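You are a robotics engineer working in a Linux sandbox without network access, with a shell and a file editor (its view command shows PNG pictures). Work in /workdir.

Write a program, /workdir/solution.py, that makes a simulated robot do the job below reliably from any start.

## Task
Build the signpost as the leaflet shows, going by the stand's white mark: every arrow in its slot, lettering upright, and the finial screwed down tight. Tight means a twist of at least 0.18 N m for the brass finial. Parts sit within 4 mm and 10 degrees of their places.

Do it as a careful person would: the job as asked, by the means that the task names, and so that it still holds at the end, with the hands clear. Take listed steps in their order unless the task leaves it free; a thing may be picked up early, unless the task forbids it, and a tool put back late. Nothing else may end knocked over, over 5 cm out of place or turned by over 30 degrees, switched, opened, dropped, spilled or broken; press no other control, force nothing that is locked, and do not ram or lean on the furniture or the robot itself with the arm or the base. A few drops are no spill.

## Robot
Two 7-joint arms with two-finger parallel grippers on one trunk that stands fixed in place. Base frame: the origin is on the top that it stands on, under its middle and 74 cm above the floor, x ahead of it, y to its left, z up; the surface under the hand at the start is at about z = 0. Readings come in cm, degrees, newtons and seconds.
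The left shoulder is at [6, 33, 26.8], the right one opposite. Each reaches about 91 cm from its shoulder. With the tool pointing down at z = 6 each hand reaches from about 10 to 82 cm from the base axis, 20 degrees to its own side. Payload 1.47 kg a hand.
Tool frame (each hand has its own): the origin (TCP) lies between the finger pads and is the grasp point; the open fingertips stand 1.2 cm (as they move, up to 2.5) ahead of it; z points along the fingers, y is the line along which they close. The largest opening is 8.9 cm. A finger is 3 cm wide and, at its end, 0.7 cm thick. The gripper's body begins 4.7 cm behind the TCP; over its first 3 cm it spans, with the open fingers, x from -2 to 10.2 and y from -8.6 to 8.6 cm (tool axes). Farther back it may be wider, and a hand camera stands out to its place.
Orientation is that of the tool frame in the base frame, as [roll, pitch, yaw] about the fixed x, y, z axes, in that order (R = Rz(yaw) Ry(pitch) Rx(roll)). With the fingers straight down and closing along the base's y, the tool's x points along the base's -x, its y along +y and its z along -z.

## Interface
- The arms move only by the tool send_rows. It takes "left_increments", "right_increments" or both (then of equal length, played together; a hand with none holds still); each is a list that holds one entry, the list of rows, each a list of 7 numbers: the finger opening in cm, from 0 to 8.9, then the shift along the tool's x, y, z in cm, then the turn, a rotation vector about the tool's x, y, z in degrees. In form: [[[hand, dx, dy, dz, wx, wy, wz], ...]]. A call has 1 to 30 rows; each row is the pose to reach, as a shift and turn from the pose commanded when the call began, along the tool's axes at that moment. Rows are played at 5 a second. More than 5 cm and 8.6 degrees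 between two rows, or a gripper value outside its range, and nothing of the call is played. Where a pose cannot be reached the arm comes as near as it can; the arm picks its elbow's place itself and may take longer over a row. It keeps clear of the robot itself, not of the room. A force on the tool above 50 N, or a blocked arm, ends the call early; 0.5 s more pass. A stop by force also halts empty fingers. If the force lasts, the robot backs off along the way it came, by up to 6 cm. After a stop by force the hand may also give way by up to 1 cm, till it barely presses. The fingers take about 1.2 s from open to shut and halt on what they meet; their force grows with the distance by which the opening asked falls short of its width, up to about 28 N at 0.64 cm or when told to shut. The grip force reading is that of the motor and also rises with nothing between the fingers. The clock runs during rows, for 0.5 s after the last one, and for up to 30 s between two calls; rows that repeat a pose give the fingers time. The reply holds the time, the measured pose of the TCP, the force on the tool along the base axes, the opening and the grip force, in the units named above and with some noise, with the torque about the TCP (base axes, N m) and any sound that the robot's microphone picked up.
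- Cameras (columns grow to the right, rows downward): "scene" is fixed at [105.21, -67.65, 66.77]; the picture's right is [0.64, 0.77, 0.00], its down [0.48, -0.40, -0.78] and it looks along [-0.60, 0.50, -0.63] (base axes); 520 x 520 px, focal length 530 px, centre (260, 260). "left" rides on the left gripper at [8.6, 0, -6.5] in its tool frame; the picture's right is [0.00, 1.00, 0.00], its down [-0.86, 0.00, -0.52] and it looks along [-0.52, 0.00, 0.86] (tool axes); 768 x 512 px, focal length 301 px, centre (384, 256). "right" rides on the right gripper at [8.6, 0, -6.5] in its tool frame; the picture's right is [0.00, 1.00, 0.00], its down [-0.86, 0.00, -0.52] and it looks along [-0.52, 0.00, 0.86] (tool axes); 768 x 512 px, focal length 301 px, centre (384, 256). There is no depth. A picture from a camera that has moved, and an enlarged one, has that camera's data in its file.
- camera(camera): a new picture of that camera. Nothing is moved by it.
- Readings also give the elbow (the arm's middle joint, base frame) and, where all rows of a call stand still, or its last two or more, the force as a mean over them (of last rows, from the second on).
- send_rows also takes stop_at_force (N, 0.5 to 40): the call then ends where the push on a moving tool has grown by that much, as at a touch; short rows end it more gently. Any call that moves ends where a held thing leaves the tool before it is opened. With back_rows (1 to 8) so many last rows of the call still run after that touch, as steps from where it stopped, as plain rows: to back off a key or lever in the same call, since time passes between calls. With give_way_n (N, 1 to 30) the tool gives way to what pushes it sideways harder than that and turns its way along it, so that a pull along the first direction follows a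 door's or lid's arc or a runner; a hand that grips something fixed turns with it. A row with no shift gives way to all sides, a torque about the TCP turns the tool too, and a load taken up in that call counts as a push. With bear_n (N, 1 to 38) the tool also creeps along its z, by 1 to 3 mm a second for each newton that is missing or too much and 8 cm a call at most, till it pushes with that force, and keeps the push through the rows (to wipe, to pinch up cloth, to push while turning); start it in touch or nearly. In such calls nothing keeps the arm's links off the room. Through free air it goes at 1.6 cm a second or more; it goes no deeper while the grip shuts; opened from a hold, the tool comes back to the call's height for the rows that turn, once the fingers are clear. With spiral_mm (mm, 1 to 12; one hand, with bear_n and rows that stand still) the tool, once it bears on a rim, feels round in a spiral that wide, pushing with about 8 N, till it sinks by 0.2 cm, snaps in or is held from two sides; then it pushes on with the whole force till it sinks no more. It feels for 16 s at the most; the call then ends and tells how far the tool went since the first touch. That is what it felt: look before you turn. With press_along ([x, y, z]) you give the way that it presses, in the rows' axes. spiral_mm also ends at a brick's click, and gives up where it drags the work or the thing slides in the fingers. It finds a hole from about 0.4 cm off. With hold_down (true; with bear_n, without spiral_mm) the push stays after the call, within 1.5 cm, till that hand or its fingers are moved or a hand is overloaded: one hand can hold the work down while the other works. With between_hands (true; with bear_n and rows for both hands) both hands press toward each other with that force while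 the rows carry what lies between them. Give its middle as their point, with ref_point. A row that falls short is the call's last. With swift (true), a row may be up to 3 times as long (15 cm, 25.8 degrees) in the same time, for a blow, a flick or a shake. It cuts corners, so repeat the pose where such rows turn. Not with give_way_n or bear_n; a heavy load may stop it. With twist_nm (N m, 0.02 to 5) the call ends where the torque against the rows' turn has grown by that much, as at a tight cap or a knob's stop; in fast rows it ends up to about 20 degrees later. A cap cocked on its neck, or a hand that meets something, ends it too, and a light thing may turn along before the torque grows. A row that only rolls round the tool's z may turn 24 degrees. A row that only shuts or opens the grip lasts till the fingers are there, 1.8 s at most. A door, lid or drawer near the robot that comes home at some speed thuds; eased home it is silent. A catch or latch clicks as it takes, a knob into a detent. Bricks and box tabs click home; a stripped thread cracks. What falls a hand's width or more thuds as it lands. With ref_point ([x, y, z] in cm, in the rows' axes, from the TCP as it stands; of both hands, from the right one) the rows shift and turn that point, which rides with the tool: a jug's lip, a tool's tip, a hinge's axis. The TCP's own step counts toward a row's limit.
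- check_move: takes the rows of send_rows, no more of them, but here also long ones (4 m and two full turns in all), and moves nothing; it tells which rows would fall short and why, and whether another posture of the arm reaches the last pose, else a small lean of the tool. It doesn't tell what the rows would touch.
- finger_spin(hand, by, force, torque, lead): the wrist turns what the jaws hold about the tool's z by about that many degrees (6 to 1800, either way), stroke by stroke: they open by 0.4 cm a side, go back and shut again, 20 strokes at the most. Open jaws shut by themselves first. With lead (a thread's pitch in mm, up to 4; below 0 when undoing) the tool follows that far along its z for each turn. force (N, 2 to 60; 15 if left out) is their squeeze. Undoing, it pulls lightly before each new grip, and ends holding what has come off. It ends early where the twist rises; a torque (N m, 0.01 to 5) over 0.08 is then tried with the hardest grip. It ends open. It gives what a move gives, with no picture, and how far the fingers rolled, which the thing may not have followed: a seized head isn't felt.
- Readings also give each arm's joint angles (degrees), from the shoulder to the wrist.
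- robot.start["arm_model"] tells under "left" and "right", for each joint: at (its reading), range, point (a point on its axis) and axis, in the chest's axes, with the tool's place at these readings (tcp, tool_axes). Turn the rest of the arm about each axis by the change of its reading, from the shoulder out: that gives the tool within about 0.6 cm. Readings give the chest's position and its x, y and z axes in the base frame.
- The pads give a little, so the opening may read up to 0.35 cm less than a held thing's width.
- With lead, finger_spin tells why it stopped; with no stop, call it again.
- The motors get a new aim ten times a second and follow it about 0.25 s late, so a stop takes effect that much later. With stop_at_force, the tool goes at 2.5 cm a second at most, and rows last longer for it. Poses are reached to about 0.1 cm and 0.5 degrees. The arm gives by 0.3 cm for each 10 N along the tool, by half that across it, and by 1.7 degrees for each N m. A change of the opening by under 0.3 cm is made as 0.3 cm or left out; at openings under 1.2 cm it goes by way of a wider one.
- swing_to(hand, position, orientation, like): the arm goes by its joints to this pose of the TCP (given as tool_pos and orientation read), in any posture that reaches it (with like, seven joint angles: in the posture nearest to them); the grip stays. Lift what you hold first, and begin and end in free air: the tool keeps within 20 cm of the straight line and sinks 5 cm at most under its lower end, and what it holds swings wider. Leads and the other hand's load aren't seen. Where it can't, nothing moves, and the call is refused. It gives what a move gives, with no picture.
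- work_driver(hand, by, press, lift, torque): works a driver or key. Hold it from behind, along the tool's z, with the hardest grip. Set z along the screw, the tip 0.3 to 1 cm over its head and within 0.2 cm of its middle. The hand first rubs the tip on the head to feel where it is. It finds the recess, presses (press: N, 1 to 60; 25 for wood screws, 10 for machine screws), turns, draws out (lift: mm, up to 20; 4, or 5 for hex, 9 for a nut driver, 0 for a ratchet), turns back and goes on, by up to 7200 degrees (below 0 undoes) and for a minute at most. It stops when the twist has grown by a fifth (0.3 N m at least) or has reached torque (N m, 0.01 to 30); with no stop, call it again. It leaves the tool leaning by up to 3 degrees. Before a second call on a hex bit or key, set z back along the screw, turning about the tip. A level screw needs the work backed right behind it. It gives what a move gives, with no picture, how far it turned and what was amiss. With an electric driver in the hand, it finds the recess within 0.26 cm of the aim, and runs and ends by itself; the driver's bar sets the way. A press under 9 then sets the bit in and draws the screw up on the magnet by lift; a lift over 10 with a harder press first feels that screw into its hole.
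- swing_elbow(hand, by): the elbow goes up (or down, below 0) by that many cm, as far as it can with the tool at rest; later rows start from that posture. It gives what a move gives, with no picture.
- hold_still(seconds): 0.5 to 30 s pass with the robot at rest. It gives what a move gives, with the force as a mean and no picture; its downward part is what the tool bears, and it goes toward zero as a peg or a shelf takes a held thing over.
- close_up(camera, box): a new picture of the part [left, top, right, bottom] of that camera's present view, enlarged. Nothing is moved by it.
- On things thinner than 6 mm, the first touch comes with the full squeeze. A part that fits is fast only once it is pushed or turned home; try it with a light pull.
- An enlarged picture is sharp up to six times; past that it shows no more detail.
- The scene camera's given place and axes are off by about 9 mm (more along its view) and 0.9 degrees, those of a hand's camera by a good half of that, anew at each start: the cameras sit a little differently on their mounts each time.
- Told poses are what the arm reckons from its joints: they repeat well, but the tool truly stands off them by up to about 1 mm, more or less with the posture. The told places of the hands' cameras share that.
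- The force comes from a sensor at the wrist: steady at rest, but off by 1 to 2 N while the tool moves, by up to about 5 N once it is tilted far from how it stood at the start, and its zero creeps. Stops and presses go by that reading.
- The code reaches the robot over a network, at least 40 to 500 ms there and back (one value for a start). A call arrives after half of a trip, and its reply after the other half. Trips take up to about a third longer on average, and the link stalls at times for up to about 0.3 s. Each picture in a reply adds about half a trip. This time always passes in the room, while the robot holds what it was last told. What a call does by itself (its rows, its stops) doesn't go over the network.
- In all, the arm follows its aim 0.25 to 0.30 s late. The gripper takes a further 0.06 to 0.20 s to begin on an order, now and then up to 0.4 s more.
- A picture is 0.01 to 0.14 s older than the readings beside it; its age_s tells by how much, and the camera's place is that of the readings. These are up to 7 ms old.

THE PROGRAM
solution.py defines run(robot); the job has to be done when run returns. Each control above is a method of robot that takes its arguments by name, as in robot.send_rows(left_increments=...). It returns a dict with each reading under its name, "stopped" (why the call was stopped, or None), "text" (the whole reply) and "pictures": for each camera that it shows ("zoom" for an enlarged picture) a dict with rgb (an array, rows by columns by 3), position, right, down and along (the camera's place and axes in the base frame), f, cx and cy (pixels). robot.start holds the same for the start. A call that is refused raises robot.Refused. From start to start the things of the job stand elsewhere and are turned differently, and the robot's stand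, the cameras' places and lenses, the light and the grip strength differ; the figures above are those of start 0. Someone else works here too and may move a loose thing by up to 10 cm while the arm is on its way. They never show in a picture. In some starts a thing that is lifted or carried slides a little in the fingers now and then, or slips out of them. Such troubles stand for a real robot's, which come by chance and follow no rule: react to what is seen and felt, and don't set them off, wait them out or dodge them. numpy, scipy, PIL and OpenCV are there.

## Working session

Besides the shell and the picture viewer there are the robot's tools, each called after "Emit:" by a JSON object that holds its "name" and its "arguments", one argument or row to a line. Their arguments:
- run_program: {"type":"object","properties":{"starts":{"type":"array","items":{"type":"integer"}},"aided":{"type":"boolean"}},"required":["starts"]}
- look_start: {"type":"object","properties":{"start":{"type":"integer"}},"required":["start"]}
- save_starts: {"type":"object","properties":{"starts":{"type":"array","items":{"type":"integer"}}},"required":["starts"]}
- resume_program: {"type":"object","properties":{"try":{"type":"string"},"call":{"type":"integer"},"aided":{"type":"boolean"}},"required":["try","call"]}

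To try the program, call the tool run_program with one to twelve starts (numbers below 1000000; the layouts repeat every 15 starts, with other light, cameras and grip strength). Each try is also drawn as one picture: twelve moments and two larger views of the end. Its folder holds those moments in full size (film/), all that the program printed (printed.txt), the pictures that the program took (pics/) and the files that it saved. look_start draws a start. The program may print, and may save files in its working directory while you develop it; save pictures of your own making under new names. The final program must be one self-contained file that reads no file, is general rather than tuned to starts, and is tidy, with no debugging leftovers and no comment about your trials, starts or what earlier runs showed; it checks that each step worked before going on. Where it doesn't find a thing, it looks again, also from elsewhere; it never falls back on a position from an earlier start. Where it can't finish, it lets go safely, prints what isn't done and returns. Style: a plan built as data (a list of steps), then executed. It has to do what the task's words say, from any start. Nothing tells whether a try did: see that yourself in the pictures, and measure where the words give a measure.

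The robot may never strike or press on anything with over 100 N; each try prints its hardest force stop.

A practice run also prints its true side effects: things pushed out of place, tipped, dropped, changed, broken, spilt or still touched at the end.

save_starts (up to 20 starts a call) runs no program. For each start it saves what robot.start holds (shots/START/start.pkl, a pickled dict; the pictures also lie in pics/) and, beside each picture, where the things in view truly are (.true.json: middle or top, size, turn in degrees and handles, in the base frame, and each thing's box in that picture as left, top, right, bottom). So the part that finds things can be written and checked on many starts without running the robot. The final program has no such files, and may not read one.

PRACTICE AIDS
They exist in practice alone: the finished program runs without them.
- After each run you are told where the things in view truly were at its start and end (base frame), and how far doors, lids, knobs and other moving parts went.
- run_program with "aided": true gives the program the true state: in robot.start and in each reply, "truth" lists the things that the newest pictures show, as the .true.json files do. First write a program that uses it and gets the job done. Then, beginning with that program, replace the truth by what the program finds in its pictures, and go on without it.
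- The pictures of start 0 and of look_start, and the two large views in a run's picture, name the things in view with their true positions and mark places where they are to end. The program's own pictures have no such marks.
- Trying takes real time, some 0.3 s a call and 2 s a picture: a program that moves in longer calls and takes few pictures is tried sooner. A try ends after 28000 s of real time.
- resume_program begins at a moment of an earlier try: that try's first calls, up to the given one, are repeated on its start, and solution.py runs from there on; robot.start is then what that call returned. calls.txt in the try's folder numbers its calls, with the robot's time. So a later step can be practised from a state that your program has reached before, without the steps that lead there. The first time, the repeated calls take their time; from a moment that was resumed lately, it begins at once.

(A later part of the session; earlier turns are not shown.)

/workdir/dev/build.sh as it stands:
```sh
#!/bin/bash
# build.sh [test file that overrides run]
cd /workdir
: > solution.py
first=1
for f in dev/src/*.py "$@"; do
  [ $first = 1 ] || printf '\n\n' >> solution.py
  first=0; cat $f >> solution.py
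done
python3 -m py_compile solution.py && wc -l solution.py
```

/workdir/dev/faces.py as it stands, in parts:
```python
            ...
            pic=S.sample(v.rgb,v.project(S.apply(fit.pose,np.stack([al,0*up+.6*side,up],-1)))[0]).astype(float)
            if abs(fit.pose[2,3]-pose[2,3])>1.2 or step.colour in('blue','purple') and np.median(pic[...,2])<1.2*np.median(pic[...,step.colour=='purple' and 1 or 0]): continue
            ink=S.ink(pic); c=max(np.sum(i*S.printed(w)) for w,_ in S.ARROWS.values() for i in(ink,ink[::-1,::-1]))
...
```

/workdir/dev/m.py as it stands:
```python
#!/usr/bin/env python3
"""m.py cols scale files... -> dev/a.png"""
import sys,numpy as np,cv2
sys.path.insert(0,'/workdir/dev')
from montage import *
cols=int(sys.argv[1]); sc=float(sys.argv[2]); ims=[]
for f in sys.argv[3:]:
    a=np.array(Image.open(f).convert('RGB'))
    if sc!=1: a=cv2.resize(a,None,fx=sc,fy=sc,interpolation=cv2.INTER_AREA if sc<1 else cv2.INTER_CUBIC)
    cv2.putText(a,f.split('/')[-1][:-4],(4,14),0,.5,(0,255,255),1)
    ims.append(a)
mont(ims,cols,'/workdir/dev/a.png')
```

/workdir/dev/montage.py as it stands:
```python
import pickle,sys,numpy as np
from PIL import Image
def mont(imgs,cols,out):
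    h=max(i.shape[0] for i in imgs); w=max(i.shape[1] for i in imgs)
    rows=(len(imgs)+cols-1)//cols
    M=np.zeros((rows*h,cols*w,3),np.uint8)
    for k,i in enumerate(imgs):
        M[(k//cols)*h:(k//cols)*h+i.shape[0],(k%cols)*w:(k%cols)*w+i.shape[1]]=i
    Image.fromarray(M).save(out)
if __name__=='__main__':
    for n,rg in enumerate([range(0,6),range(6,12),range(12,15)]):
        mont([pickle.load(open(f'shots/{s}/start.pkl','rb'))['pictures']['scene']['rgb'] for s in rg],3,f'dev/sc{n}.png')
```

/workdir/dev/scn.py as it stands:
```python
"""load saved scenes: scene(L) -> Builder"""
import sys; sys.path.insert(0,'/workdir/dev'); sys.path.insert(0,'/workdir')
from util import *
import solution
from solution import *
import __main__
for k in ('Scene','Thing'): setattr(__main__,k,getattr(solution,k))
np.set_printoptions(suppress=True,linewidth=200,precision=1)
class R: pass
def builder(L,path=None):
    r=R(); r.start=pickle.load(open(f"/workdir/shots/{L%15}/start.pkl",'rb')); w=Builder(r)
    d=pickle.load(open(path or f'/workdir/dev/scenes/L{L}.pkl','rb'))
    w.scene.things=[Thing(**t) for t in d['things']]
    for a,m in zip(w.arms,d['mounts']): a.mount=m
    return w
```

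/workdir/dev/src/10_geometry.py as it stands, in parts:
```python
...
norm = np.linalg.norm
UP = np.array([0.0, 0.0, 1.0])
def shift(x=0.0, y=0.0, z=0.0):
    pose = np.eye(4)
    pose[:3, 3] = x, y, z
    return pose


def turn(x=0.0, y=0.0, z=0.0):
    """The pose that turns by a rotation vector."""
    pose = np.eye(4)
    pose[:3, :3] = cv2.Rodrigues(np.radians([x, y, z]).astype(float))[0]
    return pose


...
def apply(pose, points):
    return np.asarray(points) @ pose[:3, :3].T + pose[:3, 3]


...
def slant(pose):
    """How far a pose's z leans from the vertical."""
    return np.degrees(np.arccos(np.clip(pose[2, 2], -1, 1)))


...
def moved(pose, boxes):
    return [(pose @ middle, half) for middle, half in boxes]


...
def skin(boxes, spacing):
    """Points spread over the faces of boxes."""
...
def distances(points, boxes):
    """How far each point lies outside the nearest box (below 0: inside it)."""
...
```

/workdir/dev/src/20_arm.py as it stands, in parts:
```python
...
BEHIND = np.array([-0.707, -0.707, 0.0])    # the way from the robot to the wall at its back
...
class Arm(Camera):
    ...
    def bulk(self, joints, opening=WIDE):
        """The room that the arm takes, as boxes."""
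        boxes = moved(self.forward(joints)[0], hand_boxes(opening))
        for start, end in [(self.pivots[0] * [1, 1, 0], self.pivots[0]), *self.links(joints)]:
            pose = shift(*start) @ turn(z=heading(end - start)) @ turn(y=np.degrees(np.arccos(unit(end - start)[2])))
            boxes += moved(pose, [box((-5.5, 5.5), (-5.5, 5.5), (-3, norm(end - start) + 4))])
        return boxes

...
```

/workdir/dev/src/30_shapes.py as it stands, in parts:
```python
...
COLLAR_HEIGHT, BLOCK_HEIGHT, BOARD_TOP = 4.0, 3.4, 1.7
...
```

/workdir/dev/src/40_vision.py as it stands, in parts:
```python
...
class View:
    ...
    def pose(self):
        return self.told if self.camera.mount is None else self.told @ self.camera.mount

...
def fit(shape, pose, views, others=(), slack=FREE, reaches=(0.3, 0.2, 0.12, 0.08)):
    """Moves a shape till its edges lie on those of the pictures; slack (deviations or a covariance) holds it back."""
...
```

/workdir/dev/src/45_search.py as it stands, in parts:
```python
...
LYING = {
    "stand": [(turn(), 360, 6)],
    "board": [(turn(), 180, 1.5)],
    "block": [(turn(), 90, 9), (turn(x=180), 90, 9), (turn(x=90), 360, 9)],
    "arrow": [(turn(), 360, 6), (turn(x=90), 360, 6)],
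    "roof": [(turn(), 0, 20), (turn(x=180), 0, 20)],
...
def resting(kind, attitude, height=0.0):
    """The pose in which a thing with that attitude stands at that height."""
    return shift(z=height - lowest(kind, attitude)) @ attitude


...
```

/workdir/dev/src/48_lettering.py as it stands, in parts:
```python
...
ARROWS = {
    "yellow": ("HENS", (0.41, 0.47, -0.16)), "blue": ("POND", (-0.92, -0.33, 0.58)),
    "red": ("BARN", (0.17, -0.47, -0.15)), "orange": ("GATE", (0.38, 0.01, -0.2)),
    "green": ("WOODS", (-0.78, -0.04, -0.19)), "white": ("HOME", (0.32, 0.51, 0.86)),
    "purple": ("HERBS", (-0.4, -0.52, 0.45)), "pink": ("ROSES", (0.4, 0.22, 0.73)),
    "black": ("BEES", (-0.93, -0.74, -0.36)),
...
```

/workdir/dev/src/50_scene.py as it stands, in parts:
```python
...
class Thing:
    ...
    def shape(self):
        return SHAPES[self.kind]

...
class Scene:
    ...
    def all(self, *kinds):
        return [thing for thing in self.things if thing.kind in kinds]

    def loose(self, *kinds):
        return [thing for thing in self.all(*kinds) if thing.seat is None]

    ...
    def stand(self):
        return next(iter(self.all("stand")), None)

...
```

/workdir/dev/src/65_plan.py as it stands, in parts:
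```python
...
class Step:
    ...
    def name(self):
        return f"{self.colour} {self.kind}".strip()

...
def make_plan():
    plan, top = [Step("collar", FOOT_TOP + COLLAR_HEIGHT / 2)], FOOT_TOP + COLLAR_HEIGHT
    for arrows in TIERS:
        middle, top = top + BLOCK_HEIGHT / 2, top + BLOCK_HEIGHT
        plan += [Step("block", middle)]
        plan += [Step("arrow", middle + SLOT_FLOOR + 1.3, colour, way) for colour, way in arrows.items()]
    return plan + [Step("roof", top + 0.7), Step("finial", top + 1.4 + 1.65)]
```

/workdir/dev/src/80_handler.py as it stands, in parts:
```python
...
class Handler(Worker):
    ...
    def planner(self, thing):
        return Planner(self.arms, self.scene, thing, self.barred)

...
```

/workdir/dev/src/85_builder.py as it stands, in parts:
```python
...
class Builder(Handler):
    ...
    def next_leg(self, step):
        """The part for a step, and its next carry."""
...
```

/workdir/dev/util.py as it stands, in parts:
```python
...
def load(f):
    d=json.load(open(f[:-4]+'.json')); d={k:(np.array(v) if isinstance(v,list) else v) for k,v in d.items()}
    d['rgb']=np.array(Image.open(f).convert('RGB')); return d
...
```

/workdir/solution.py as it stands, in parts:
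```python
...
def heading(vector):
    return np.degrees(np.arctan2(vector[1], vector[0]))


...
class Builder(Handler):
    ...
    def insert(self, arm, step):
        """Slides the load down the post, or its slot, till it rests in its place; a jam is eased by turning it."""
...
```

View /workdir/dev/b.png

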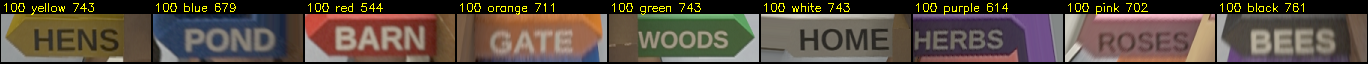

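Emit:
{"name": "run_program", "arguments": {
  "starts": [106,107,108,109,110,111]
}}

```text
start 106: the program ran to its end; ended at 1583 s after 707 calls; force stops 0; side effects: none; picture: runs/033_start106/film.png
truly, at the start (base frame, cm): signpost stand middle [46.3, -11.4, 11.6], turned 16.0 degrees; post collar middle [62.2, -21.2, 3.7], turned 135.0 degrees; slotted block middle [55.9, -27.6, 3.4], turned 139.0 degrees; slotted block middle [38.3, 7.9, 3.4], turned -118.0 degrees; slotted block middle [49.5, -33.9, 3.4], turned 132.0 degrees; slotted block middle [29.7, -2.7, 3.4], turned -103.0 degrees; arrow sign middle [28.4, 9.1, 3.0], turned -52.0 degrees; arrow sign middle [68.1, -32.3, 3.0], turned 135.0 degrees; arrow sign middle [60.7, -39.6, 3.0], turned 135.0 degrees; arrow sign middle [31.2, 15.4, 3.0], turned -61.0 degrees; arrow sign middle [72.4, -27.1, 3.0], turned -114.0 degrees; arrow sign middle [55.6, -45.1, 3.0], turned 10.0 degrees; arrow sign middle [23.9, 7.1, 3.0], turned 126.0 degrees; arrow sign middle [66.4, -36.4, 3.0], turned -44.0 degrees; post roof middle [19.4, -9.8, 2.4], turned -64.0 degrees; brass finial middle [12.7, 0.7, 3.4], turned 135.0 degrees
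truly, at the end (base frame, cm): signpost stand middle [46.1, -11.3, 11.6], turned 19.0 degrees; post collar middle [46.0, -11.4, 5.4], turned -161.0 degrees; slotted block middle [46.0, -11.3, 9.1], turned 19.0 degrees; slotted block middle [46.1, -11.3, 15.9], turned 17.0 degrees; slotted block middle [46.0, -11.3, 19.3], turned -72.0 degrees; slotted block middle [46.1, -11.4, 12.5], turned 107.0 degrees; arrow sign middle [52.0, -9.3, 9.2], turned 19.0 degrees; arrow sign middle [40.1, -13.4, 9.2], turned -161.0 degrees; arrow sign middle [48.1, -17.3, 9.2], turned -71.0 degrees; arrow sign middle [44.3, -5.3, 12.6], turned 107.0 degrees; arrow sign middle [40.0, -13.1, 12.6], turned -163.0 degrees; arrow sign middle [52.1, -9.5, 16.0], turned 17.0 degrees; arrow sign middle [47.9, -17.4, 16.0], turned -73.0 degrees; arrow sign middle [40.0, -13.3, 19.4], turned -162.0 degrees; arrow sign middle [52.1, -9.4, 19.4], turned 18.0 degrees; post roof middle [46.1, -11.3, 21.7], turned 74.0 degrees
pink arrow at 19.5 cm: the right arm was stopped: stopped in row 14 (right hand): the held thing left the tool; the commanded pose is now the measured one
the finial bears a twist of 0.31 N m

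start 107: the program ran to its end; ended at 1670 s after 736 calls; force stops 0; side effects: none; picture: runs/033_start107/film.png
truly, at the start (base frame, cm): signpost stand middle [43.0, -13.9, 11.6], turned 32.0 degrees; post collar middle [65.1, -23.4, 3.7], turned -146.0 degrees; slotted block middle [56.9, -28.1, 3.4], turned 138.0 degrees; slotted block middle [42.6, 6.0, 2.6], turned 88.0 degrees; slotted block middle [50.4, -34.4, 3.4], turned 131.0 degrees; slotted block middle [28.3, 0.0, 3.4], turned 141.0 degrees; arrow sign middle [23.8, 12.0, 3.0], turned 135.0 degrees; arrow sign middle [69.0, -33.1, 3.0], turned 134.0 degrees; arrow sign middle [61.6, -40.3, 3.0], turned 134.0 degrees; arrow sign middle [32.2, 14.0, 3.0], turned 59.0 degrees; arrow sign middle [73.8, -27.6, 3.0], turned -50.0 degrees; arrow sign middle [54.9, -47.8, 0.6], turned -47.0 degrees; arrow sign middle [20.1, 8.3, 3.0], turned 135.0 degrees; arrow sign middle [65.3, -36.7, 3.0], turned 134.0 degrees; post roof middle [15.1, -13.9, 0.7], turned 37.0 degrees; brass finial middle [4.1, 6.3, 1.3], turned 44.0 degrees
truly, at the end (base frame, cm): signpost stand middle [43.0, -13.9, 11.6], turned 32.0 degrees; post collar middle [43.1, -13.9, 5.4], turned 32.0 degrees; slotted block middle [43.1, -13.9, 12.5], turned -148.0 degrees; slotted block middle [43.1, -13.8, 9.1], turned -148.0 degrees; slotted block middle [43.0, -13.9, 19.3], turned 32.0 degrees; slotted block middle [43.0, -13.9, 15.9], turned -58.0 degrees; arrow sign middle [48.4, -10.5, 9.2], turned 32.0 degrees; arrow sign middle [37.7, -17.2, 9.2], turned -148.0 degrees; arrow sign middle [46.4, -19.2, 9.2], turned -58.0 degrees; arrow sign middle [39.7, -8.5, 12.6], turned 122.0 degrees; arrow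 sign middle [37.7, -17.2, 12.6], turned -148.0 degrees; arrow sign middle [48.4, -10.6, 16.0], turned 32.0 degrees; arrow sign middle [46.4, -19.2, 16.0], turned -58.0 degrees; arrow sign middle [37.7, -17.3, 19.4], turned -148.0 degrees; arrow sign middle [48.4, -10.6, 19.4], turned 32.0 degrees; post roof middle [43.0, -13.9, 21.7], turned 99.0 degrees
the finial bears a twist of 0.31 N m

start 108: the program ran to its end; ended at 1660 s after 702 calls; force stops 0; side effects: none; picture: runs/033_start108/film.png
truly, at the start (base frame, cm): signpost stand middle [44.3, -8.6, 11.6], turned 162.0 degrees; post collar middle [60.4, -22.7, 3.7], turned 100.0 degrees; slotted block middle [55.9, -27.6, 3.4], turned 139.0 degrees; slotted block middle [36.6, 7.6, 3.4], turned 68.0 degrees; slotted block middle [49.5, -33.9, 3.4], turned 132.0 degrees; slotted block middle [28.3, 0.0, 3.4], turned 141.0 degrees; arrow sign middle [25.6, 10.9, 3.0], turned 108.0 degrees; arrow sign middle [68.1, -32.3, 3.0], turned 135.0 degrees; arrow sign middle [16.5, 4.3, 3.0], turned -53.0 degrees; arrow sign middle [60.7, -39.6, 3.0], turned 135.0 degrees; arrow sign middle [23.9, 20.4, 3.0], turned -51.0 degrees; arrow sign middle [79.4, -32.0, 0.6], turned 77.0 degrees; arrow sign middle [57.1, -43.3, 3.0], turned 135.0 degrees; arrow sign middle [20.1, 8.3, 3.0], turned 135.0 degrees; arrow sign middle [64.4, -35.9, 3.0], turned 135.0 degrees; post roof middle [17.6, -13.4, 0.7], turned 24.0 degrees
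truly, at the end (base frame, cm): signpost stand middle [44.2, -8.5, 11.6], turned 162.0 degrees; post collar middle [44.2, -8.5, 5.4], turned -17.0 degrees; slotted block middle [23.8, -31.7, 1.9], turned -136.0 degrees; slotted block middle [44.2, -8.5, 9.1], turned 73.0 degrees; slotted block middle [44.2, -8.6, 15.9], turned -18.0 degrees; slotted block middle [44.2, -8.5, 12.5], turned 162.0 degrees; arrow sign middle [38.2, -6.6, 9.2], turned 163.0 degrees; arrow sign middle [50.3, -10.4, 9.2], turned -17.0 degrees; arrow sign middle [46.1, -2.5, 9.2], turned 73.0 degrees; arrow sign middle [42.4, -14.6, 12.6], turned -108.0 degrees; arrow sign middle [50.3, -10.5, 12.6], turned -18.0 degrees; arrow sign middle [38.2, -6.7, 16.0], turned 162.0 degrees; arrow sign middle [46.2, -2.5, 16.0], turned 72.0 degrees; arrow sign middle [20.1, 8.3, 3.0], turned 135.0 degrees; arrow sign middle [64.4, -35.9, 3.0], turned 135.0 degrees; post roof middle [17.6, -13.4, 0.7], turned 24.0 degrees
block at 15.9 cm: the right arm was stopped: stopped in row 15 (right hand): the held thing left the tool; the commanded pose is now the measured one
purple arrow at 16.1 cm: the right arm was stopped: stopped in row 13 (right hand): the held thing left the tool; the commanded pose is now the measured one
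block at 19.3 cm: there is no way to take hold of the block
block at 19.3 cm: there is no way to take hold of the block
block at 19.3 cm: there is no way to take hold of the block
block at 19.3 cm: there is no way to take hold of the block
block at 19.3 cm: there is no way to take hold of the block
block at 19.3 cm: there is no way to take hold of the block
block at 19.3 cm: there is no way to take hold of the block
block at 19.3 cm: there is no way to take hold of the block
not done: block at 19.3 cm
not done: pink arrow at 19.5 cm
not done: black arrow at 19.5 cm
not done: roof at 21.7 cm
not done: finial at 24.0 cm

start 109: the program ran to its end; ended at 1878 s after 693 calls; force stops 0; side effects: none; picture: runs/033_start109/film.png
truly, at the start (base frame, cm): signpost stand middle [43.2, -15.5, 11.6], turned -164.0 degrees; post collar middle [62.2, -21.2, 3.7], turned 135.0 degrees; slotted block middle [55.9, -27.6, 3.4], turned 139.0 degrees; slotted block middle [36.1, 5.7, 3.4], turned 14.0 degrees; slotted block middle [49.5, -33.9, 3.4], turned 132.0 degrees; slotted block middle [30.4, -3.0, 3.4], turned 113.0 degrees; arrow sign middle [23.7, 12.6, 3.0], turned 140.0 degrees; arrow sign middle [68.1, -32.3, 3.0], turned 135.0 degrees; arrow sign middle [18.1, 0.3, 3.0], turned -31.0 degrees; arrow sign middle [60.7, -39.6, 3.0], turned 135.0 degrees; arrow sign middle [25.7, 19.1, 3.0], turned 85.0 degrees; arrow sign middle [74.8, -28.2, 3.0], turned -35.0 degrees; arrow sign middle [56.9, -46.0, 3.0], turned 28.0 degrees; arrow sign middle [20.4, 8.6, 3.0], turned 140.0 degrees; arrow sign middle [64.4, -35.9, 3.0], turned 135.0 degrees; post roof middle [24.1, -8.3, 2.4], turned 63.0 degrees
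truly, at the end (base frame, cm): signpost stand middle [43.0, -15.6, 11.6], turned -164.0 degrees; post collar middle [43.1, -15.6, 5.4], turned 15.0 degrees; slotted block middle [43.0, -15.6, 15.9], turned 106.0 degrees; slotted block middle [43.0, -15.6, 19.3], turned 17.0 degrees; slotted block middle [43.0, -15.6, 12.5], turned -77.0 degrees; slotted block middle [43.0, -15.6, 9.1], turned -165.0 degrees; arrow sign middle [36.9, -17.2, 9.2], turned -165.0 degrees; arrow sign middle [49.2, -13.9, 9.2], turned 15.0 degrees; arrow sign middle [41.4, -9.5, 9.2], turned 105.0 degrees; arrow sign middle [44.5, -21.8, 12.6], turned -77.0 degrees; arrow sign middle [49.2, -14.1, 12.6], turned 13.0 degrees; arrow sign middle [36.9, -17.3, 16.0], turned -164.0 degrees; arrow sign middle [41.3, -9.5, 16.0], turned 106.0 degrees; arrow sign middle [49.1, -13.7, 19.4], turned 17.0 degrees; arrow sign middle [37.0, -17.5, 19.4], turned -163.0 degrees; post roof middle [43.0, -15.5, 21.7], turned 78.0 degrees
block at 9.1 cm: the right arm was stopped: stopped in row 1 (right hand): the force on the tool changed by as much as was asked; the commanded pose now lies on the row's line, as far along as the tool got
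the finial bears a twist of 0.32 N m

start 110: the program ran to its end; ended at 2074 s after 866 calls; force stops 0; side effects: none; picture: runs/033_start110/film.png
truly, at the start (base frame, cm): signpost stand middle [44.9, -14.4, 11.6], turned -140.0 degrees; post collar middle [64.9, -23.2, 3.7], turned 42.0 degrees; slotted block middle [55.9, -27.6, 3.4], turned 139.0 degrees; slotted block middle [38.6, 8.5, 3.4], turned 46.0 degrees; slotted block middle [49.5, -33.9, 3.4], turned 132.0 degrees; slotted block middle [26.2, 0.8, 3.4], turned 149.0 degrees; arrow sign middle [68.1, -32.3, 3.0], turned 135.0 degrees; arrow sign middle [16.7, 5.0, 3.0], turned 134.0 degrees; arrow sign middle [60.7, -39.6, 3.0], turned 135.0 degrees; arrow sign middle [74.3, -28.7, 3.0], turned 85.0 degrees; arrow sign middle [59.0, -47.3, 3.0], turned -53.0 degrees; arrow sign middle [16.8, 9.8, 3.0], turned 130.0 degrees; arrow sign middle [64.4, -35.9, 3.0], turned 135.0 degrees; post roof middle [22.1, -6.0, 2.4], turned 134.0 degrees; brass finial middle [6.6, 6.0, 1.3], turned 131.0 degrees; leaflet middle [35.6, -53.9, 13.3], turned 139.0 degrees
truly, at the end (base frame, cm): signpost stand middle [44.8, -14.3, 11.6], turned -139.0 degrees; post collar middle [44.8, -14.3, 5.4], turned 131.0 degrees; slotted block middle [44.8, -14.3, 9.1], turned 41.0 degrees; slotted block middle [44.8, -14.3, 15.9], turned 40.0 degrees; slotted block middle [44.8, -14.3, 12.5], turned 130.0 degrees; slotted block middle [44.9, -14.3, 19.3], turned -140.0 degrees; arrow sign middle [40.1, -18.5, 9.2], turned -139.0 degrees; arrow sign middle [49.6, -10.1, 9.2], turned 41.0 degrees; arrow sign middle [40.7, -9.5, 9.2], turned 131.0 degrees; arrow sign middle [48.9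, -19.2, 12.6], turned -50.0 degrees; arrow sign middle [49.7, -10.3, 12.6], turned 40.0 degrees; arrow sign middle [40.0, -18.4, 16.0], turned -140.0 degrees; arrow sign middle [40.7, -9.4, 16.0], turned 130.0 degrees; arrow sign middle [49.7, -10.2, 19.4], turned 40.0 degrees; arrow sign middle [40.0, -18.4, 19.4], turned -140.0 degrees; post roof middle [44.8, -14.3, 21.7], turned -48.0 degrees
roof at 21.7 cm: the fingers missed the roof
finial at 24.0 cm: the finial is not where it was
finial at 24.0 cm: the finial is not where it was
finial at 24.0 cm: the finial is not where it was
finial at 24.0 cm: the finial is not where it was
the finial bears a twist of 0.01 N m
the finial bears a twist of 0.38 N m

start 111: the program ran to its end; ended at 1614 s after 719 calls; force stops 0; side effects: none; picture: runs/033_start111/film.png
truly, at the start (base frame, cm): signpost stand middle [37.5, -0.9, 11.6], turned 53.0 degrees; post collar middle [57.6, -17.2, 3.7], turned -29.0 degrees; slotted block middle [48.8, -20.5, 3.4], turned 139.0 degrees; slotted block middle [29.7, 13.2, 3.4], turned 71.0 degrees; slotted block middle [42.4, -26.9, 3.4], turned 132.0 degrees; slotted block middle [20.7, 8.1, 3.4], turned 142.0 degrees; arrow sign middle [16.0, 20.0, 3.0], turned 136.0 degrees; arrow sign middle [61.5, -25.6, 3.0], turned -45.0 degrees; arrow sign middle [8.8, 12.4, 3.0], turned 136.0 degrees; arrow sign middle [53.7, -32.6, 3.0], turned 135.0 degrees; arrow sign middle [19.6, 23.7, 3.0], turned 136.0 degrees; arrow sign middle [67.4, -22.2, 3.0], turned 168.0 degrees; arrow sign middle [51.6, -40.6, 3.0], turned 6.0 degrees; arrow sign middle [12.4, 16.2, 3.0], turned 136.0 degrees; arrow sign middle [59.2, -28.9, 3.0], turned -57.0 degrees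; brass finial middle [5.2, 8.4, 3.4], turned 136.0 degrees
truly, at the end (base frame, cm): signpost stand middle [37.4, -0.9, 11.6], turned 53.0 degrees; post collar middle [37.4, -0.9, 5.4], turned -127.0 degrees; slotted block middle [37.4, -0.9, 15.9], turned -36.0 degrees; slotted block middle [37.4, -0.9, 9.1], turned -127.0 degrees; slotted block middle [37.4, -0.9, 19.3], turned 53.0 degrees; slotted block middle [37.4, -0.9, 12.5], turned -37.0 degrees; arrow sign middle [41.2, 4.2, 9.2], turned 53.0 degrees; arrow sign middle [33.6, -5.9, 9.2], turned -127.0 degrees; arrow sign middle [42.5, -4.7, 9.2], turned -37.0 degrees; arrow sign middle [32.4, 2.9, 12.6], turned 143.0 degrees; arrow sign middle [33.6, -6.0, 12.6], turned -127.0 degrees; arrow sign middle [41.2, 4.2, 16.0], turned 54.0 degrees; arrow sign middle [42.5, -4.7, 16.0], turned -36.0 degrees; arrow sign middle [33.7, -6.0, 19.4], turned -127.0 degrees; arrow sign middle [41.2, 4.2, 19.4], turned 53.0 degrees; post roof middle [37.4, -1.0, 21.7], turned 72.0 degrees
the finial bears a twist of 0.30 N m
```

```bash
cd /workdir; python3 dev/faces.py 033_start106:46.1,-11.3,19 033_start107:43,-13.9,32 033_start109:43,-15.6,-164 033_start110:44.8,-14.3,-139 033_start111:37.4,-.9,53; cp dev/a.png dev/b.png; ls runs/033_start108/film; ls runs/033_start108/pics | tail -24 | grep png | tr '\n' ' '
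```

```text
ok
00_0s.png
01_53s.png
02_101s.png
03_162s.png
04_269s.png
05_389s.png
06_600s.png
07_781s.png
08_972s.png
09_1205s.png
10_1416s.png
11_1660s.png
736_zoom.png 738_zoom.png 740_zoom.png 743_zoom.png 746_zoom.png 749_zoom.png 751_zoom.png 753_zoom.png 755_zoom.png 757_zoom.png 760_zoom.png 763_zoom.png 
```

View /workdir/dev/b.png

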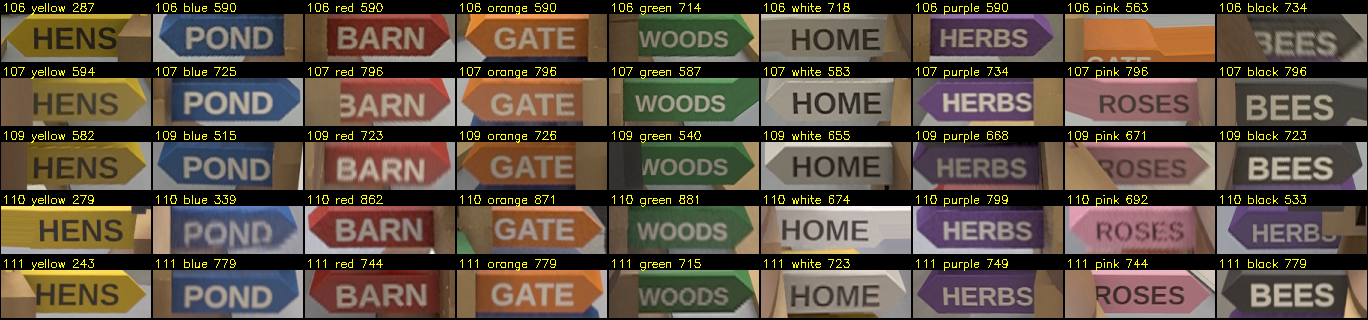

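View /workdir/runs/033_start108/film.png

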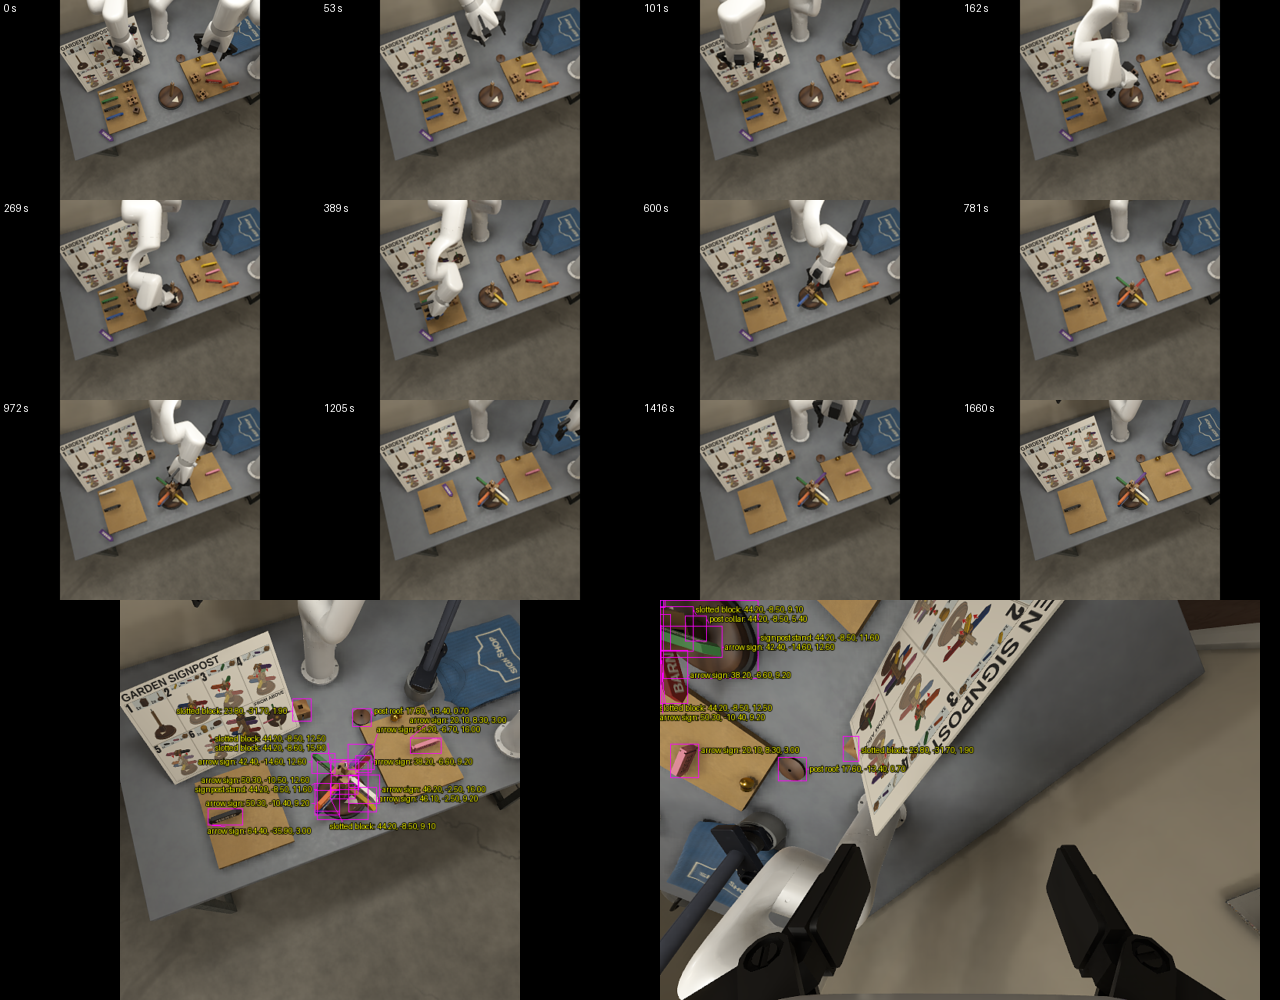

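```bash
cd /workdir; python3 - <<'EOF'
p='dev/faces.py'; s=open(p).read()
a=s.index("            if abs(fit.pose[2,3]-pose[2,3])>1.2"); b=s.index("\n",a)
s=s[:a]+"""            col=np.log(np.median(pic.reshape(-1,3),0)+8)+[0,.18,.6]*np.array(-1)+0; ref=np.array(S.ARROWS[step.colour][1])
            r,g,b=np.median(pic.reshape(-1,3),0)+1
            good=dict(blue=b>1.2*r,purple=b>1.2*g,pink=r>1.1*g and b>.8*g and b>.55*r,black=max(r,g,b)<1.35*min(r,g,b)).get(step.colour,True)
            if abs(fit.pose[2,3]-pose[2,3])>1.2 or not good: continue"""+s[b:]
open(p,'w').write(s)
EOF
python3 dev/faces.py 033_start106:46.1,-11.3,19 033_start110:44.8,-14.3,-139; cp dev/a.png dev/b.png; python3 dev/m.py 4 0.42 $(ls runs/033_start108/pics/*.png | tail -8)
```

```text
ok
```

View /workdir/dev/b.png

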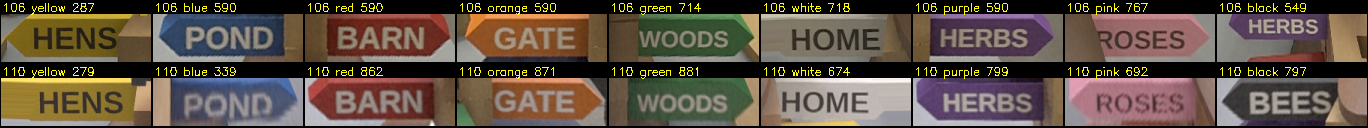

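View /workdir/dev/a.png

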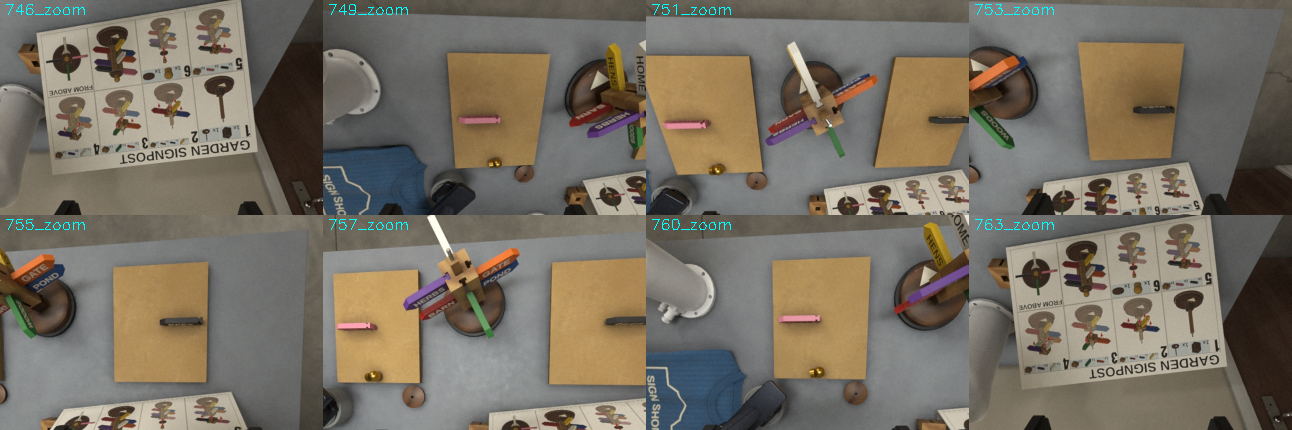

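```bash
cd /workdir; cat dev/t_plan.py; cat > dev/t_x.py <<'EOF'
import sys; sys.path.insert(0,'/workdir/dev')
from scn import *
w=builder(3); sc=w.scene
for t in sc.things: print(t,t.at,round(heading(t.pose[:3,0])))
EOF
dev/build.sh dev/spy.py >/dev/null; cd dev; python3 t_x.py; cd ..; cp dev/final_v1.py solution.py; python3 dev/m.py 2 0.9 runs/033_start108/pics/746_zoom.png runs/033_start108/pics/757_zoom.png; grep -n "swing_to\|close_up" runs/033_start108/calls.txt | wc -l
```

```text
"""offline: plan the whole build on saved scenes: t_plan.py L... (ONLY=name)"""
import sys; sys.path.insert(0,'/workdir/dev')
from scn import *
for L in map(int,sys.argv[1:]):
    w=builder(L); sc=w.scene; print('##',L)
    for step in make_plan():
        things=[t for t in sc.loose(step.kind) if t.colour==step.colour]
        if not things: print(step,'MISSING'); continue
        th=min(things,key=lambda t:norm(t.at-sc.stand.at)); seat=sc.stand.pose@step.seat; line=f'{step.colour or step.kind} {th.at}'
        if not os.environ.get('ONLY') or (step.colour or step.kind) in os.environ['ONLY']:
          for k in range(5):
            t0=time.time(); p=w.planner(th); leg=p.next_leg(seat)
            if leg is None: line+=f' NO WAY {time.time()-t0:.0f}s'; break
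            T=leg.route.tool; lean=np.degrees(np.arctan2(T[2,0],-T[2,2]))
            line+=f' | {leg.arm.name[0]}{" DRAG" if getattr(leg,"pushed",0) else ""} c{p.cost:.1f} lean{-lean:.0f} yaw{heading(T[:3,0]):.0f} {time.time()-t0:.0f}s'
            if leg.stage is None: break
            th.pose=leg.stage; line+=f' to{th.at}/{slant(th.pose):.0f}'
          if os.environ.get('V') or k or leg is None or p.cost>5 or leg.arm.name=='left': print(line,flush=True)
        th.pose,th.seat=seat,step.seat
404Traceback (most recent call last):
  File "/workdir/dev/t_x.py", line 3, in <module>
    w=builder(3); sc=w.scene
  File "/workdir/dev/scn.py", line 11, in builder
    r=R(); r.start=pickle.load(open(f"/workdir/shots/{L%15}/start.pkl",'rb')); w=Builder(r)
                                                                                 ~~~~~~~^^^
  File "/workdir/solution.py", line 1898, in __init__
    super().__init__(robot)
    ~~~~~~~~~~~~~~~~^^^^^^^
  File "/workdir/solution.py", line 1728, in __init__
    self.mishaps = (Trouble, robot.Refused)
                             ^^^^^^^^^^^^^
AttributeError: 'R' object has no attribute 'Refused'
```

```bash
cd /workdir; sed -i 's/^class R: pass/class R: Refused=RuntimeError/' dev/scn.py; cat > dev/nolog.py <<'EOF'
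def log(*a): pass
def record(*a): pass
EOF
dev/build.sh dev/nolog.py >/dev/null; cd dev; python3 t_x.py
```

```text
stand [44.3 -8.6 -0. ] 72
leaflet [ 39.3 -50.1  -0.1] 52
board [ 60.9 -32.4   0. ] 45
board [23.3  5.   0.1] 45
yellow arrow [16.4  4.4  3. ] -53
orange arrow [23.8 20.5  3. ] -51
block [ 49.6 -33.9   3.4] -48
collar [ 60.4 -22.7   3.7] 11
block [36.5  7.7  3.4] -22
blue arrow [ 68.2 -32.2   3. ] 135
roof [ 17.6 -13.3   0.7] -45
block [28.2  0.1  3.4] -39
block [ 55.9 -27.5   3.4] -41
pink arrow [20.1  8.4  3. ] 135
red arrow [25.5 11.   2.9] 108
white arrow [ 57.1 -43.3   3. ] 135
green arrow [ 60.8 -39.6   3. ] 135
black arrow [ 64.5 -35.9   3. ] 135
purple arrow [ 79.4 -31.9   0.6] 77
finial [15.  -2.9  2.9] -29
```

View /workdir/dev/a.png

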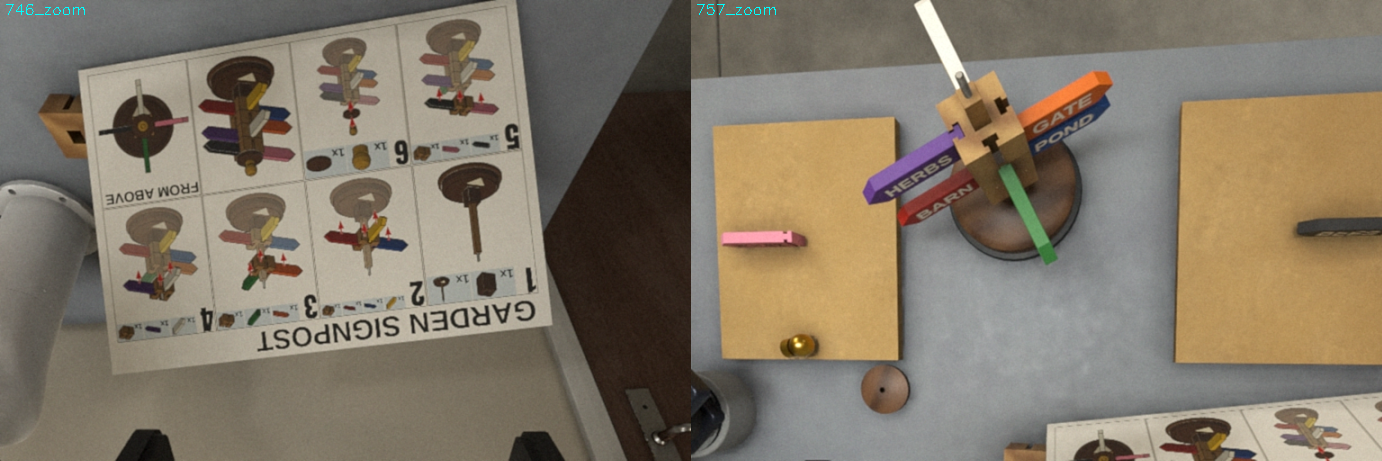

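```bash
cd /workdir; cat > dev/drops.py <<'EOF'
import glob,re
for f in sorted(glob.glob('/workdir/runs/0[23]*/log.txt')):
    L=open(f).read().split('\n')
    for i,l in enumerate(L):
        if l[:1].isdigit() and 'held thing left' in l:
            pick=[x for x in L[:i] if x.startswith('====')][-1]; nxt=[x for x in L[i:] if x.startswith('====')][:1]
            at=re.search(r'-> (\[[^\]]*\])',l).group(1)
            print(f.split('/')[-2],l.split()[1],re.sub(r' at [\d.]+ cm','',pick[5:pick.index(']')+1]),'left at',at,'next',re.sub(r' at [\d.]+ cm','',nxt[0][5:nxt[0].index(']')+1]) if nxt else None)
EOF
python3 dev/drops.py; for s in 032_start100 032_start102 032_start104 033_start106 033_start108; do grep -c . runs/$s/calls.txt; done; grep -i -m3 "left\b" runs/033_start108/calls.txt
```

```text
021_start8 send_rows block [ 49.48 -33.91   3.4 ] left at [50.65, -35.17, 14.88] next block [ 61.94 -25.05   3.38]
021_start8 swing_to block [ 60.27 -24.86   3.39] left at [57.59, -21.02, 30.82] next block [ 60.78 -25.49   4.2 ]
734
842
721
707
702Traceback (most recent call last):
  File "/workdir/dev/drops.py", line 6, in <module>
    pick=[x for x in L[:i] if x.startswith('====')][-1]; nxt=[x for x in L[i:] if x.startswith('====')][:1]
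         ~~~~~~~~~~~~~~~~~~~~~~~~~~~~~~~~~~~~~~~~~~^^^^
IndexError: list index out of range
```

```bash
cd /workdir; sed -i "s/pick=\[x for x in L\[:i\] if x.startswith('====')\]\[-1\]/pick=(['==== ? []']+[x for x in L[:i] if x.startswith('====')])[-1]/" dev/drops.py; python3 dev/drops.py; ls runs | tr '\n' ' ' | cut -c1-1800
```

```text
021_start8 send_rows block [ 49.48 -33.91   3.4 ] left at [50.65, -35.17, 14.88] next block [ 61.94 -25.05   3.38]
021_start8 swing_to block [ 60.27 -24.86   3.39] left at [57.59, -21.02, 30.82] next block [ 60.78 -25.49   4.2 ]
026_start5 send_rows ? [] left at [6.56, 6.51, 4.96] next None
026_start5 send_rows ? [] left at [6.55, 6.46, 5.04] next None
029_start18 send_rows purple arrow [ 79.41 -32.04   0.6 ] left at [33.03, 5.62, 22.97] next purple arrow [31.73  8.67  2.3 ]
030_start40 send_rows block [38.62  7.01  3.46] left at [37.84, 8.11, 14.27] next block [38.86  7.59  3.46]
030_start40 swing_to black arrow [ 64.39 -36.07   3.03] left at [60.94, -24.6, 31.56] next black arrow [ 61.99 -30.65   2.31]
030_start44 swing_to finial [9.99 2.77 2.98] left at [25.76, 8.91, 31.83] next finial [33.53 16.24  1.27]
031_start46 send_rows collar [ 62.26 -21.14   3.67] left at [61.17, -22.15, 30.86] next collar [ 60.67 -22.62   3.68]
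002_start9 003_start8 004_start8 005_start8 006_start8 007_start0 007_start2 007_start7 007_start9 008_start0 008_start1 008_start2 008_start3 008_start4 008_start5 008_start6 008_start7 009_start1 010_start23 010_start24 010_start25 010_start26 010_start27 010_start28 010_start29 011_start32 012_start32 013_start0 013_start2 014_start0 014_start1 014_start2 014_start3 014_start4 014_start5 014_start6 014_start7 015_start1 016_start1 017_start1 018_start1 019_start1 020_start1 021_start10 021_start11 021_start12 021_start13 021_start8 021_start9 022_start1 023_start1 024_start4 025_start11 025_start2 025_start3 025_start5 026_start5 027_start2 028_start2 028_start4 028_start5 028_start7 029_start15 029_start17 029_start18 029_start19 029_start20 029_start21 030_start39 030_start40 030_start41 030_start42 030_start43 030_start44 031_start46 031_start51 031_start52 031_start53 031_start54 031_start59 032_start100 032_start101 032_start102 032_start103 032_start104 032_start105 033_start106 033_start107 033_start108 033_start109 033_start110 033_start111 
```

```bash
cd /workdir; cat > dev/t_cover.py <<'EOF'
"""random landings: t_cover.py first count"""
import sys; sys.path.insert(0,'/workdir/dev')
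from scn import *
def case(seed):
    rng=np.random.default_rng(seed); L=seed%15; w=builder(L); sc=w.scene; plan=make_plan(); k=rng.integers(len(plan))
    for step in plan[:k+1]:
        things=[t for t in sc.loose(step.kind) if t.colour==step.colour]
        if not things: return None
        th=min(things,key=lambda t:norm(t.at-sc.stand.at)); seat=sc.stand.pose@step.seat
        if step is not plan[k]: th.pose,th.seat=seat,step.seat
    p0=th.at.copy(); sc.things.remove(th)
    front=min(apply(b.pose,b.shape.hull).dot(BEHIND).min() for b in sc.all('board'))
    for _ in range(200):
        p=p0+rng.uniform(0,.8)*(sc.stand.at-p0)+rng.normal(0,8,3); lying=LYING[th.kind][rng.integers(len(LYING[th.kind]))][0]
        if th.kind=='arrow': lying=turn(x=rng.choice([90,-90,90,-90,0,180]))
        for z in (0,BOARD_TOP):
            pose=shift(*p[:2])@turn(z=rng.uniform(0,360))@resting(th.kind,lying,z); pts=apply(pose,skin(th.shape.bulk,.5))+.15*UP
            under=distances(pts*[1,1,0]+UP,[b for t in sc.all('board') for b in moved(t.pose,t.shape.bulk)])
            if distances(pts,sc.bulk()).min()>0 and (z==0 or (under<0).mean()>.7) and p@BEHIND>front-4 and min(norm((p-a.pivots[0])[:2]) for a in w.arms)>12:
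                th.pose=pose; sc.things.append(th); return w,th,step,seat,L
def solve(w,th,seat):
    line=''
    for n in range(5):
        t0=time.time(); p=w.planner(th); leg=p.next_leg(seat)
        if leg is None: return line+f' NO WAY {time.time()-t0:.0f}s'
        line+=f' | {leg.arm.name[0]}{" PUSH" if leg.pushed else ""} c{p.cost:.0f} {time.time()-t0:.0f}s'
        if leg.stage is None: return line
        th.pose=leg.stage
    return line+' ENDLESS'
if __name__=='__main__':
    seeds=range(int(sys.argv[1]),int(sys.argv[1])+int(sys.argv[2])) if sys.argv[1]!='-' else map(int,sys.argv[2:])
    for seed in seeds:
        c=case(seed)
        if c:
            w,th,step,seat,L=c; print(seed,f'L{L}',step,th.at,f'slant {slant(th.pose):.0f} stand {norm((th.at-w.scene.stand.at)[:2]):.0f}',end=' '); print(solve(w,th,seat),flush=True)
EOF
cd dev; export OMP_NUM_THREADS=1 OPENBLAS_NUM_THREADS=1; (timeout 560 python3 t_cover.py 0 200 > /tmp/c0.txt 2>&1 &  timeout 560 python3 t_cover.py 1000 200 > /tmp/c1.txt 2>&1; wait); cat /tmp/c0.txt /tmp/c1.txt | wc -l; grep -c PUSH /tmp/c0.txt /tmp/c1.txt; grep -hE 'NO WAY|ENDLESS|Error' /tmp/c0.txt /tmp/c1.txt
```

```text
271
/tmp/c0.txt:6
/tmp/c1.txt:1
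75 L0 purple arrow at 16.1 cm [ 81.1 -30.    0.6] slant 90 stand 36  | r PUSH c57 9s | r PUSH c58 9s | r PUSH c58 8s NO WAY 7s
90 L0 purple arrow at 16.1 cm [ 82.2 -30.    0.6] slant 90 stand 37  | r PUSH c58 8s NO WAY 7s
131 L11 green arrow at 12.7 cm [ 52.8 -21.9   0.6] slant 90 stand 14  | r PUSH c58 0s | r PUSH c55 0s | r PUSH c58 0s | r PUSH c55 0s | r PUSH c58 0s ENDLESS
1018 L13 roof at 21.7 cm [39.6 -3.7  0.7] slant 180 stand 11  NO WAY 0s
1035 L0 blue arrow at 9.3 cm [ 66.4 -17.6   1.3] slant 180 stand 18  | r PUSH c57 6s | r PUSH c57 5s NO WAY 6s
```

```bash
cd /workdir; python3 - <<'EOF'
import glob,json,numpy as np
fs=sorted(glob.glob('runs/033_start110/pics/*.json'),key=lambda f:int(f.split('/')[-1].split('_')[0]))
for f in fs[-95:]:
    m=json.load(open(f)); p=np.array(m['position']); 
    if p[2]<45 and p[0]<30: print(f.split('/')[-1][:3],p.round(0),np.round(m['along'],1),round(m['f']),end=' | ')
EOF
```

```text
613 [ 18. -13.  37.] [ 0.3  0.4 -0.9] 447 | 617 [ 18. -13.  19.] [ 0.3  0.4 -0.9] 920 | 643 [22. -5. 37.] [ 0.4  0.4 -0.9] 446 | 647 [22. -5. 19.] [ 0.4  0.4 -0.9] 922 | 652 [22. -5. 37.] [ 0.4  0.4 -0.9] 538 | 677 [16. 10. 40.] [-0.4 -0.4 -0.9] 489 | 681 [16. 10. 19.] [-0.4 -0.4 -0.9] 1013 | 707 [11. 16. 37.] [-0.5 -0.4 -0.8] 446 | 711 [11. 16. 17.] [-0.5 -0.4 -0.8] 912 | 733 [11. 16. 36.] [-0.5 -0.5 -0.7] 405 | 737 [11. 16. 16.] [-0.5 -0.5 -0.7] 849 | 759 [11. 16. 34.] [-0.6 -0.5 -0.6] 362 | 763 [11. 16. 14.] [-0.6 -0.5 -0.6] 785 | 784 [10.  5. 39.] [-0.4  0.2 -0.9] 492 | 789 [10.  5. 19.] [-0.4  0.2 -0.9] 968 | 811 [16. 16. 40.] [-0.5 -0.3 -0.8] 1026 | 814 [-2.  7. 40.] [ 0.3  0.1 -1. ] 508 | 818 [-2.  7. 20.] [ 0.3  0.1 -1. ] 978 | 824 [-2.  7. 40.] [ 0.3  0.1 -1. ] 555 | 
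```

```bash
cd /workdir; cd runs/033_start110/pics; python3 /workdir/dev/m.py 4 0.42 681_zoom.png 711_zoom.png 737_zoom.png 763_zoom.png 789_zoom.png 811_zoom.png 814_zoom.png 818_zoom.png
```

```text
(no output)
```

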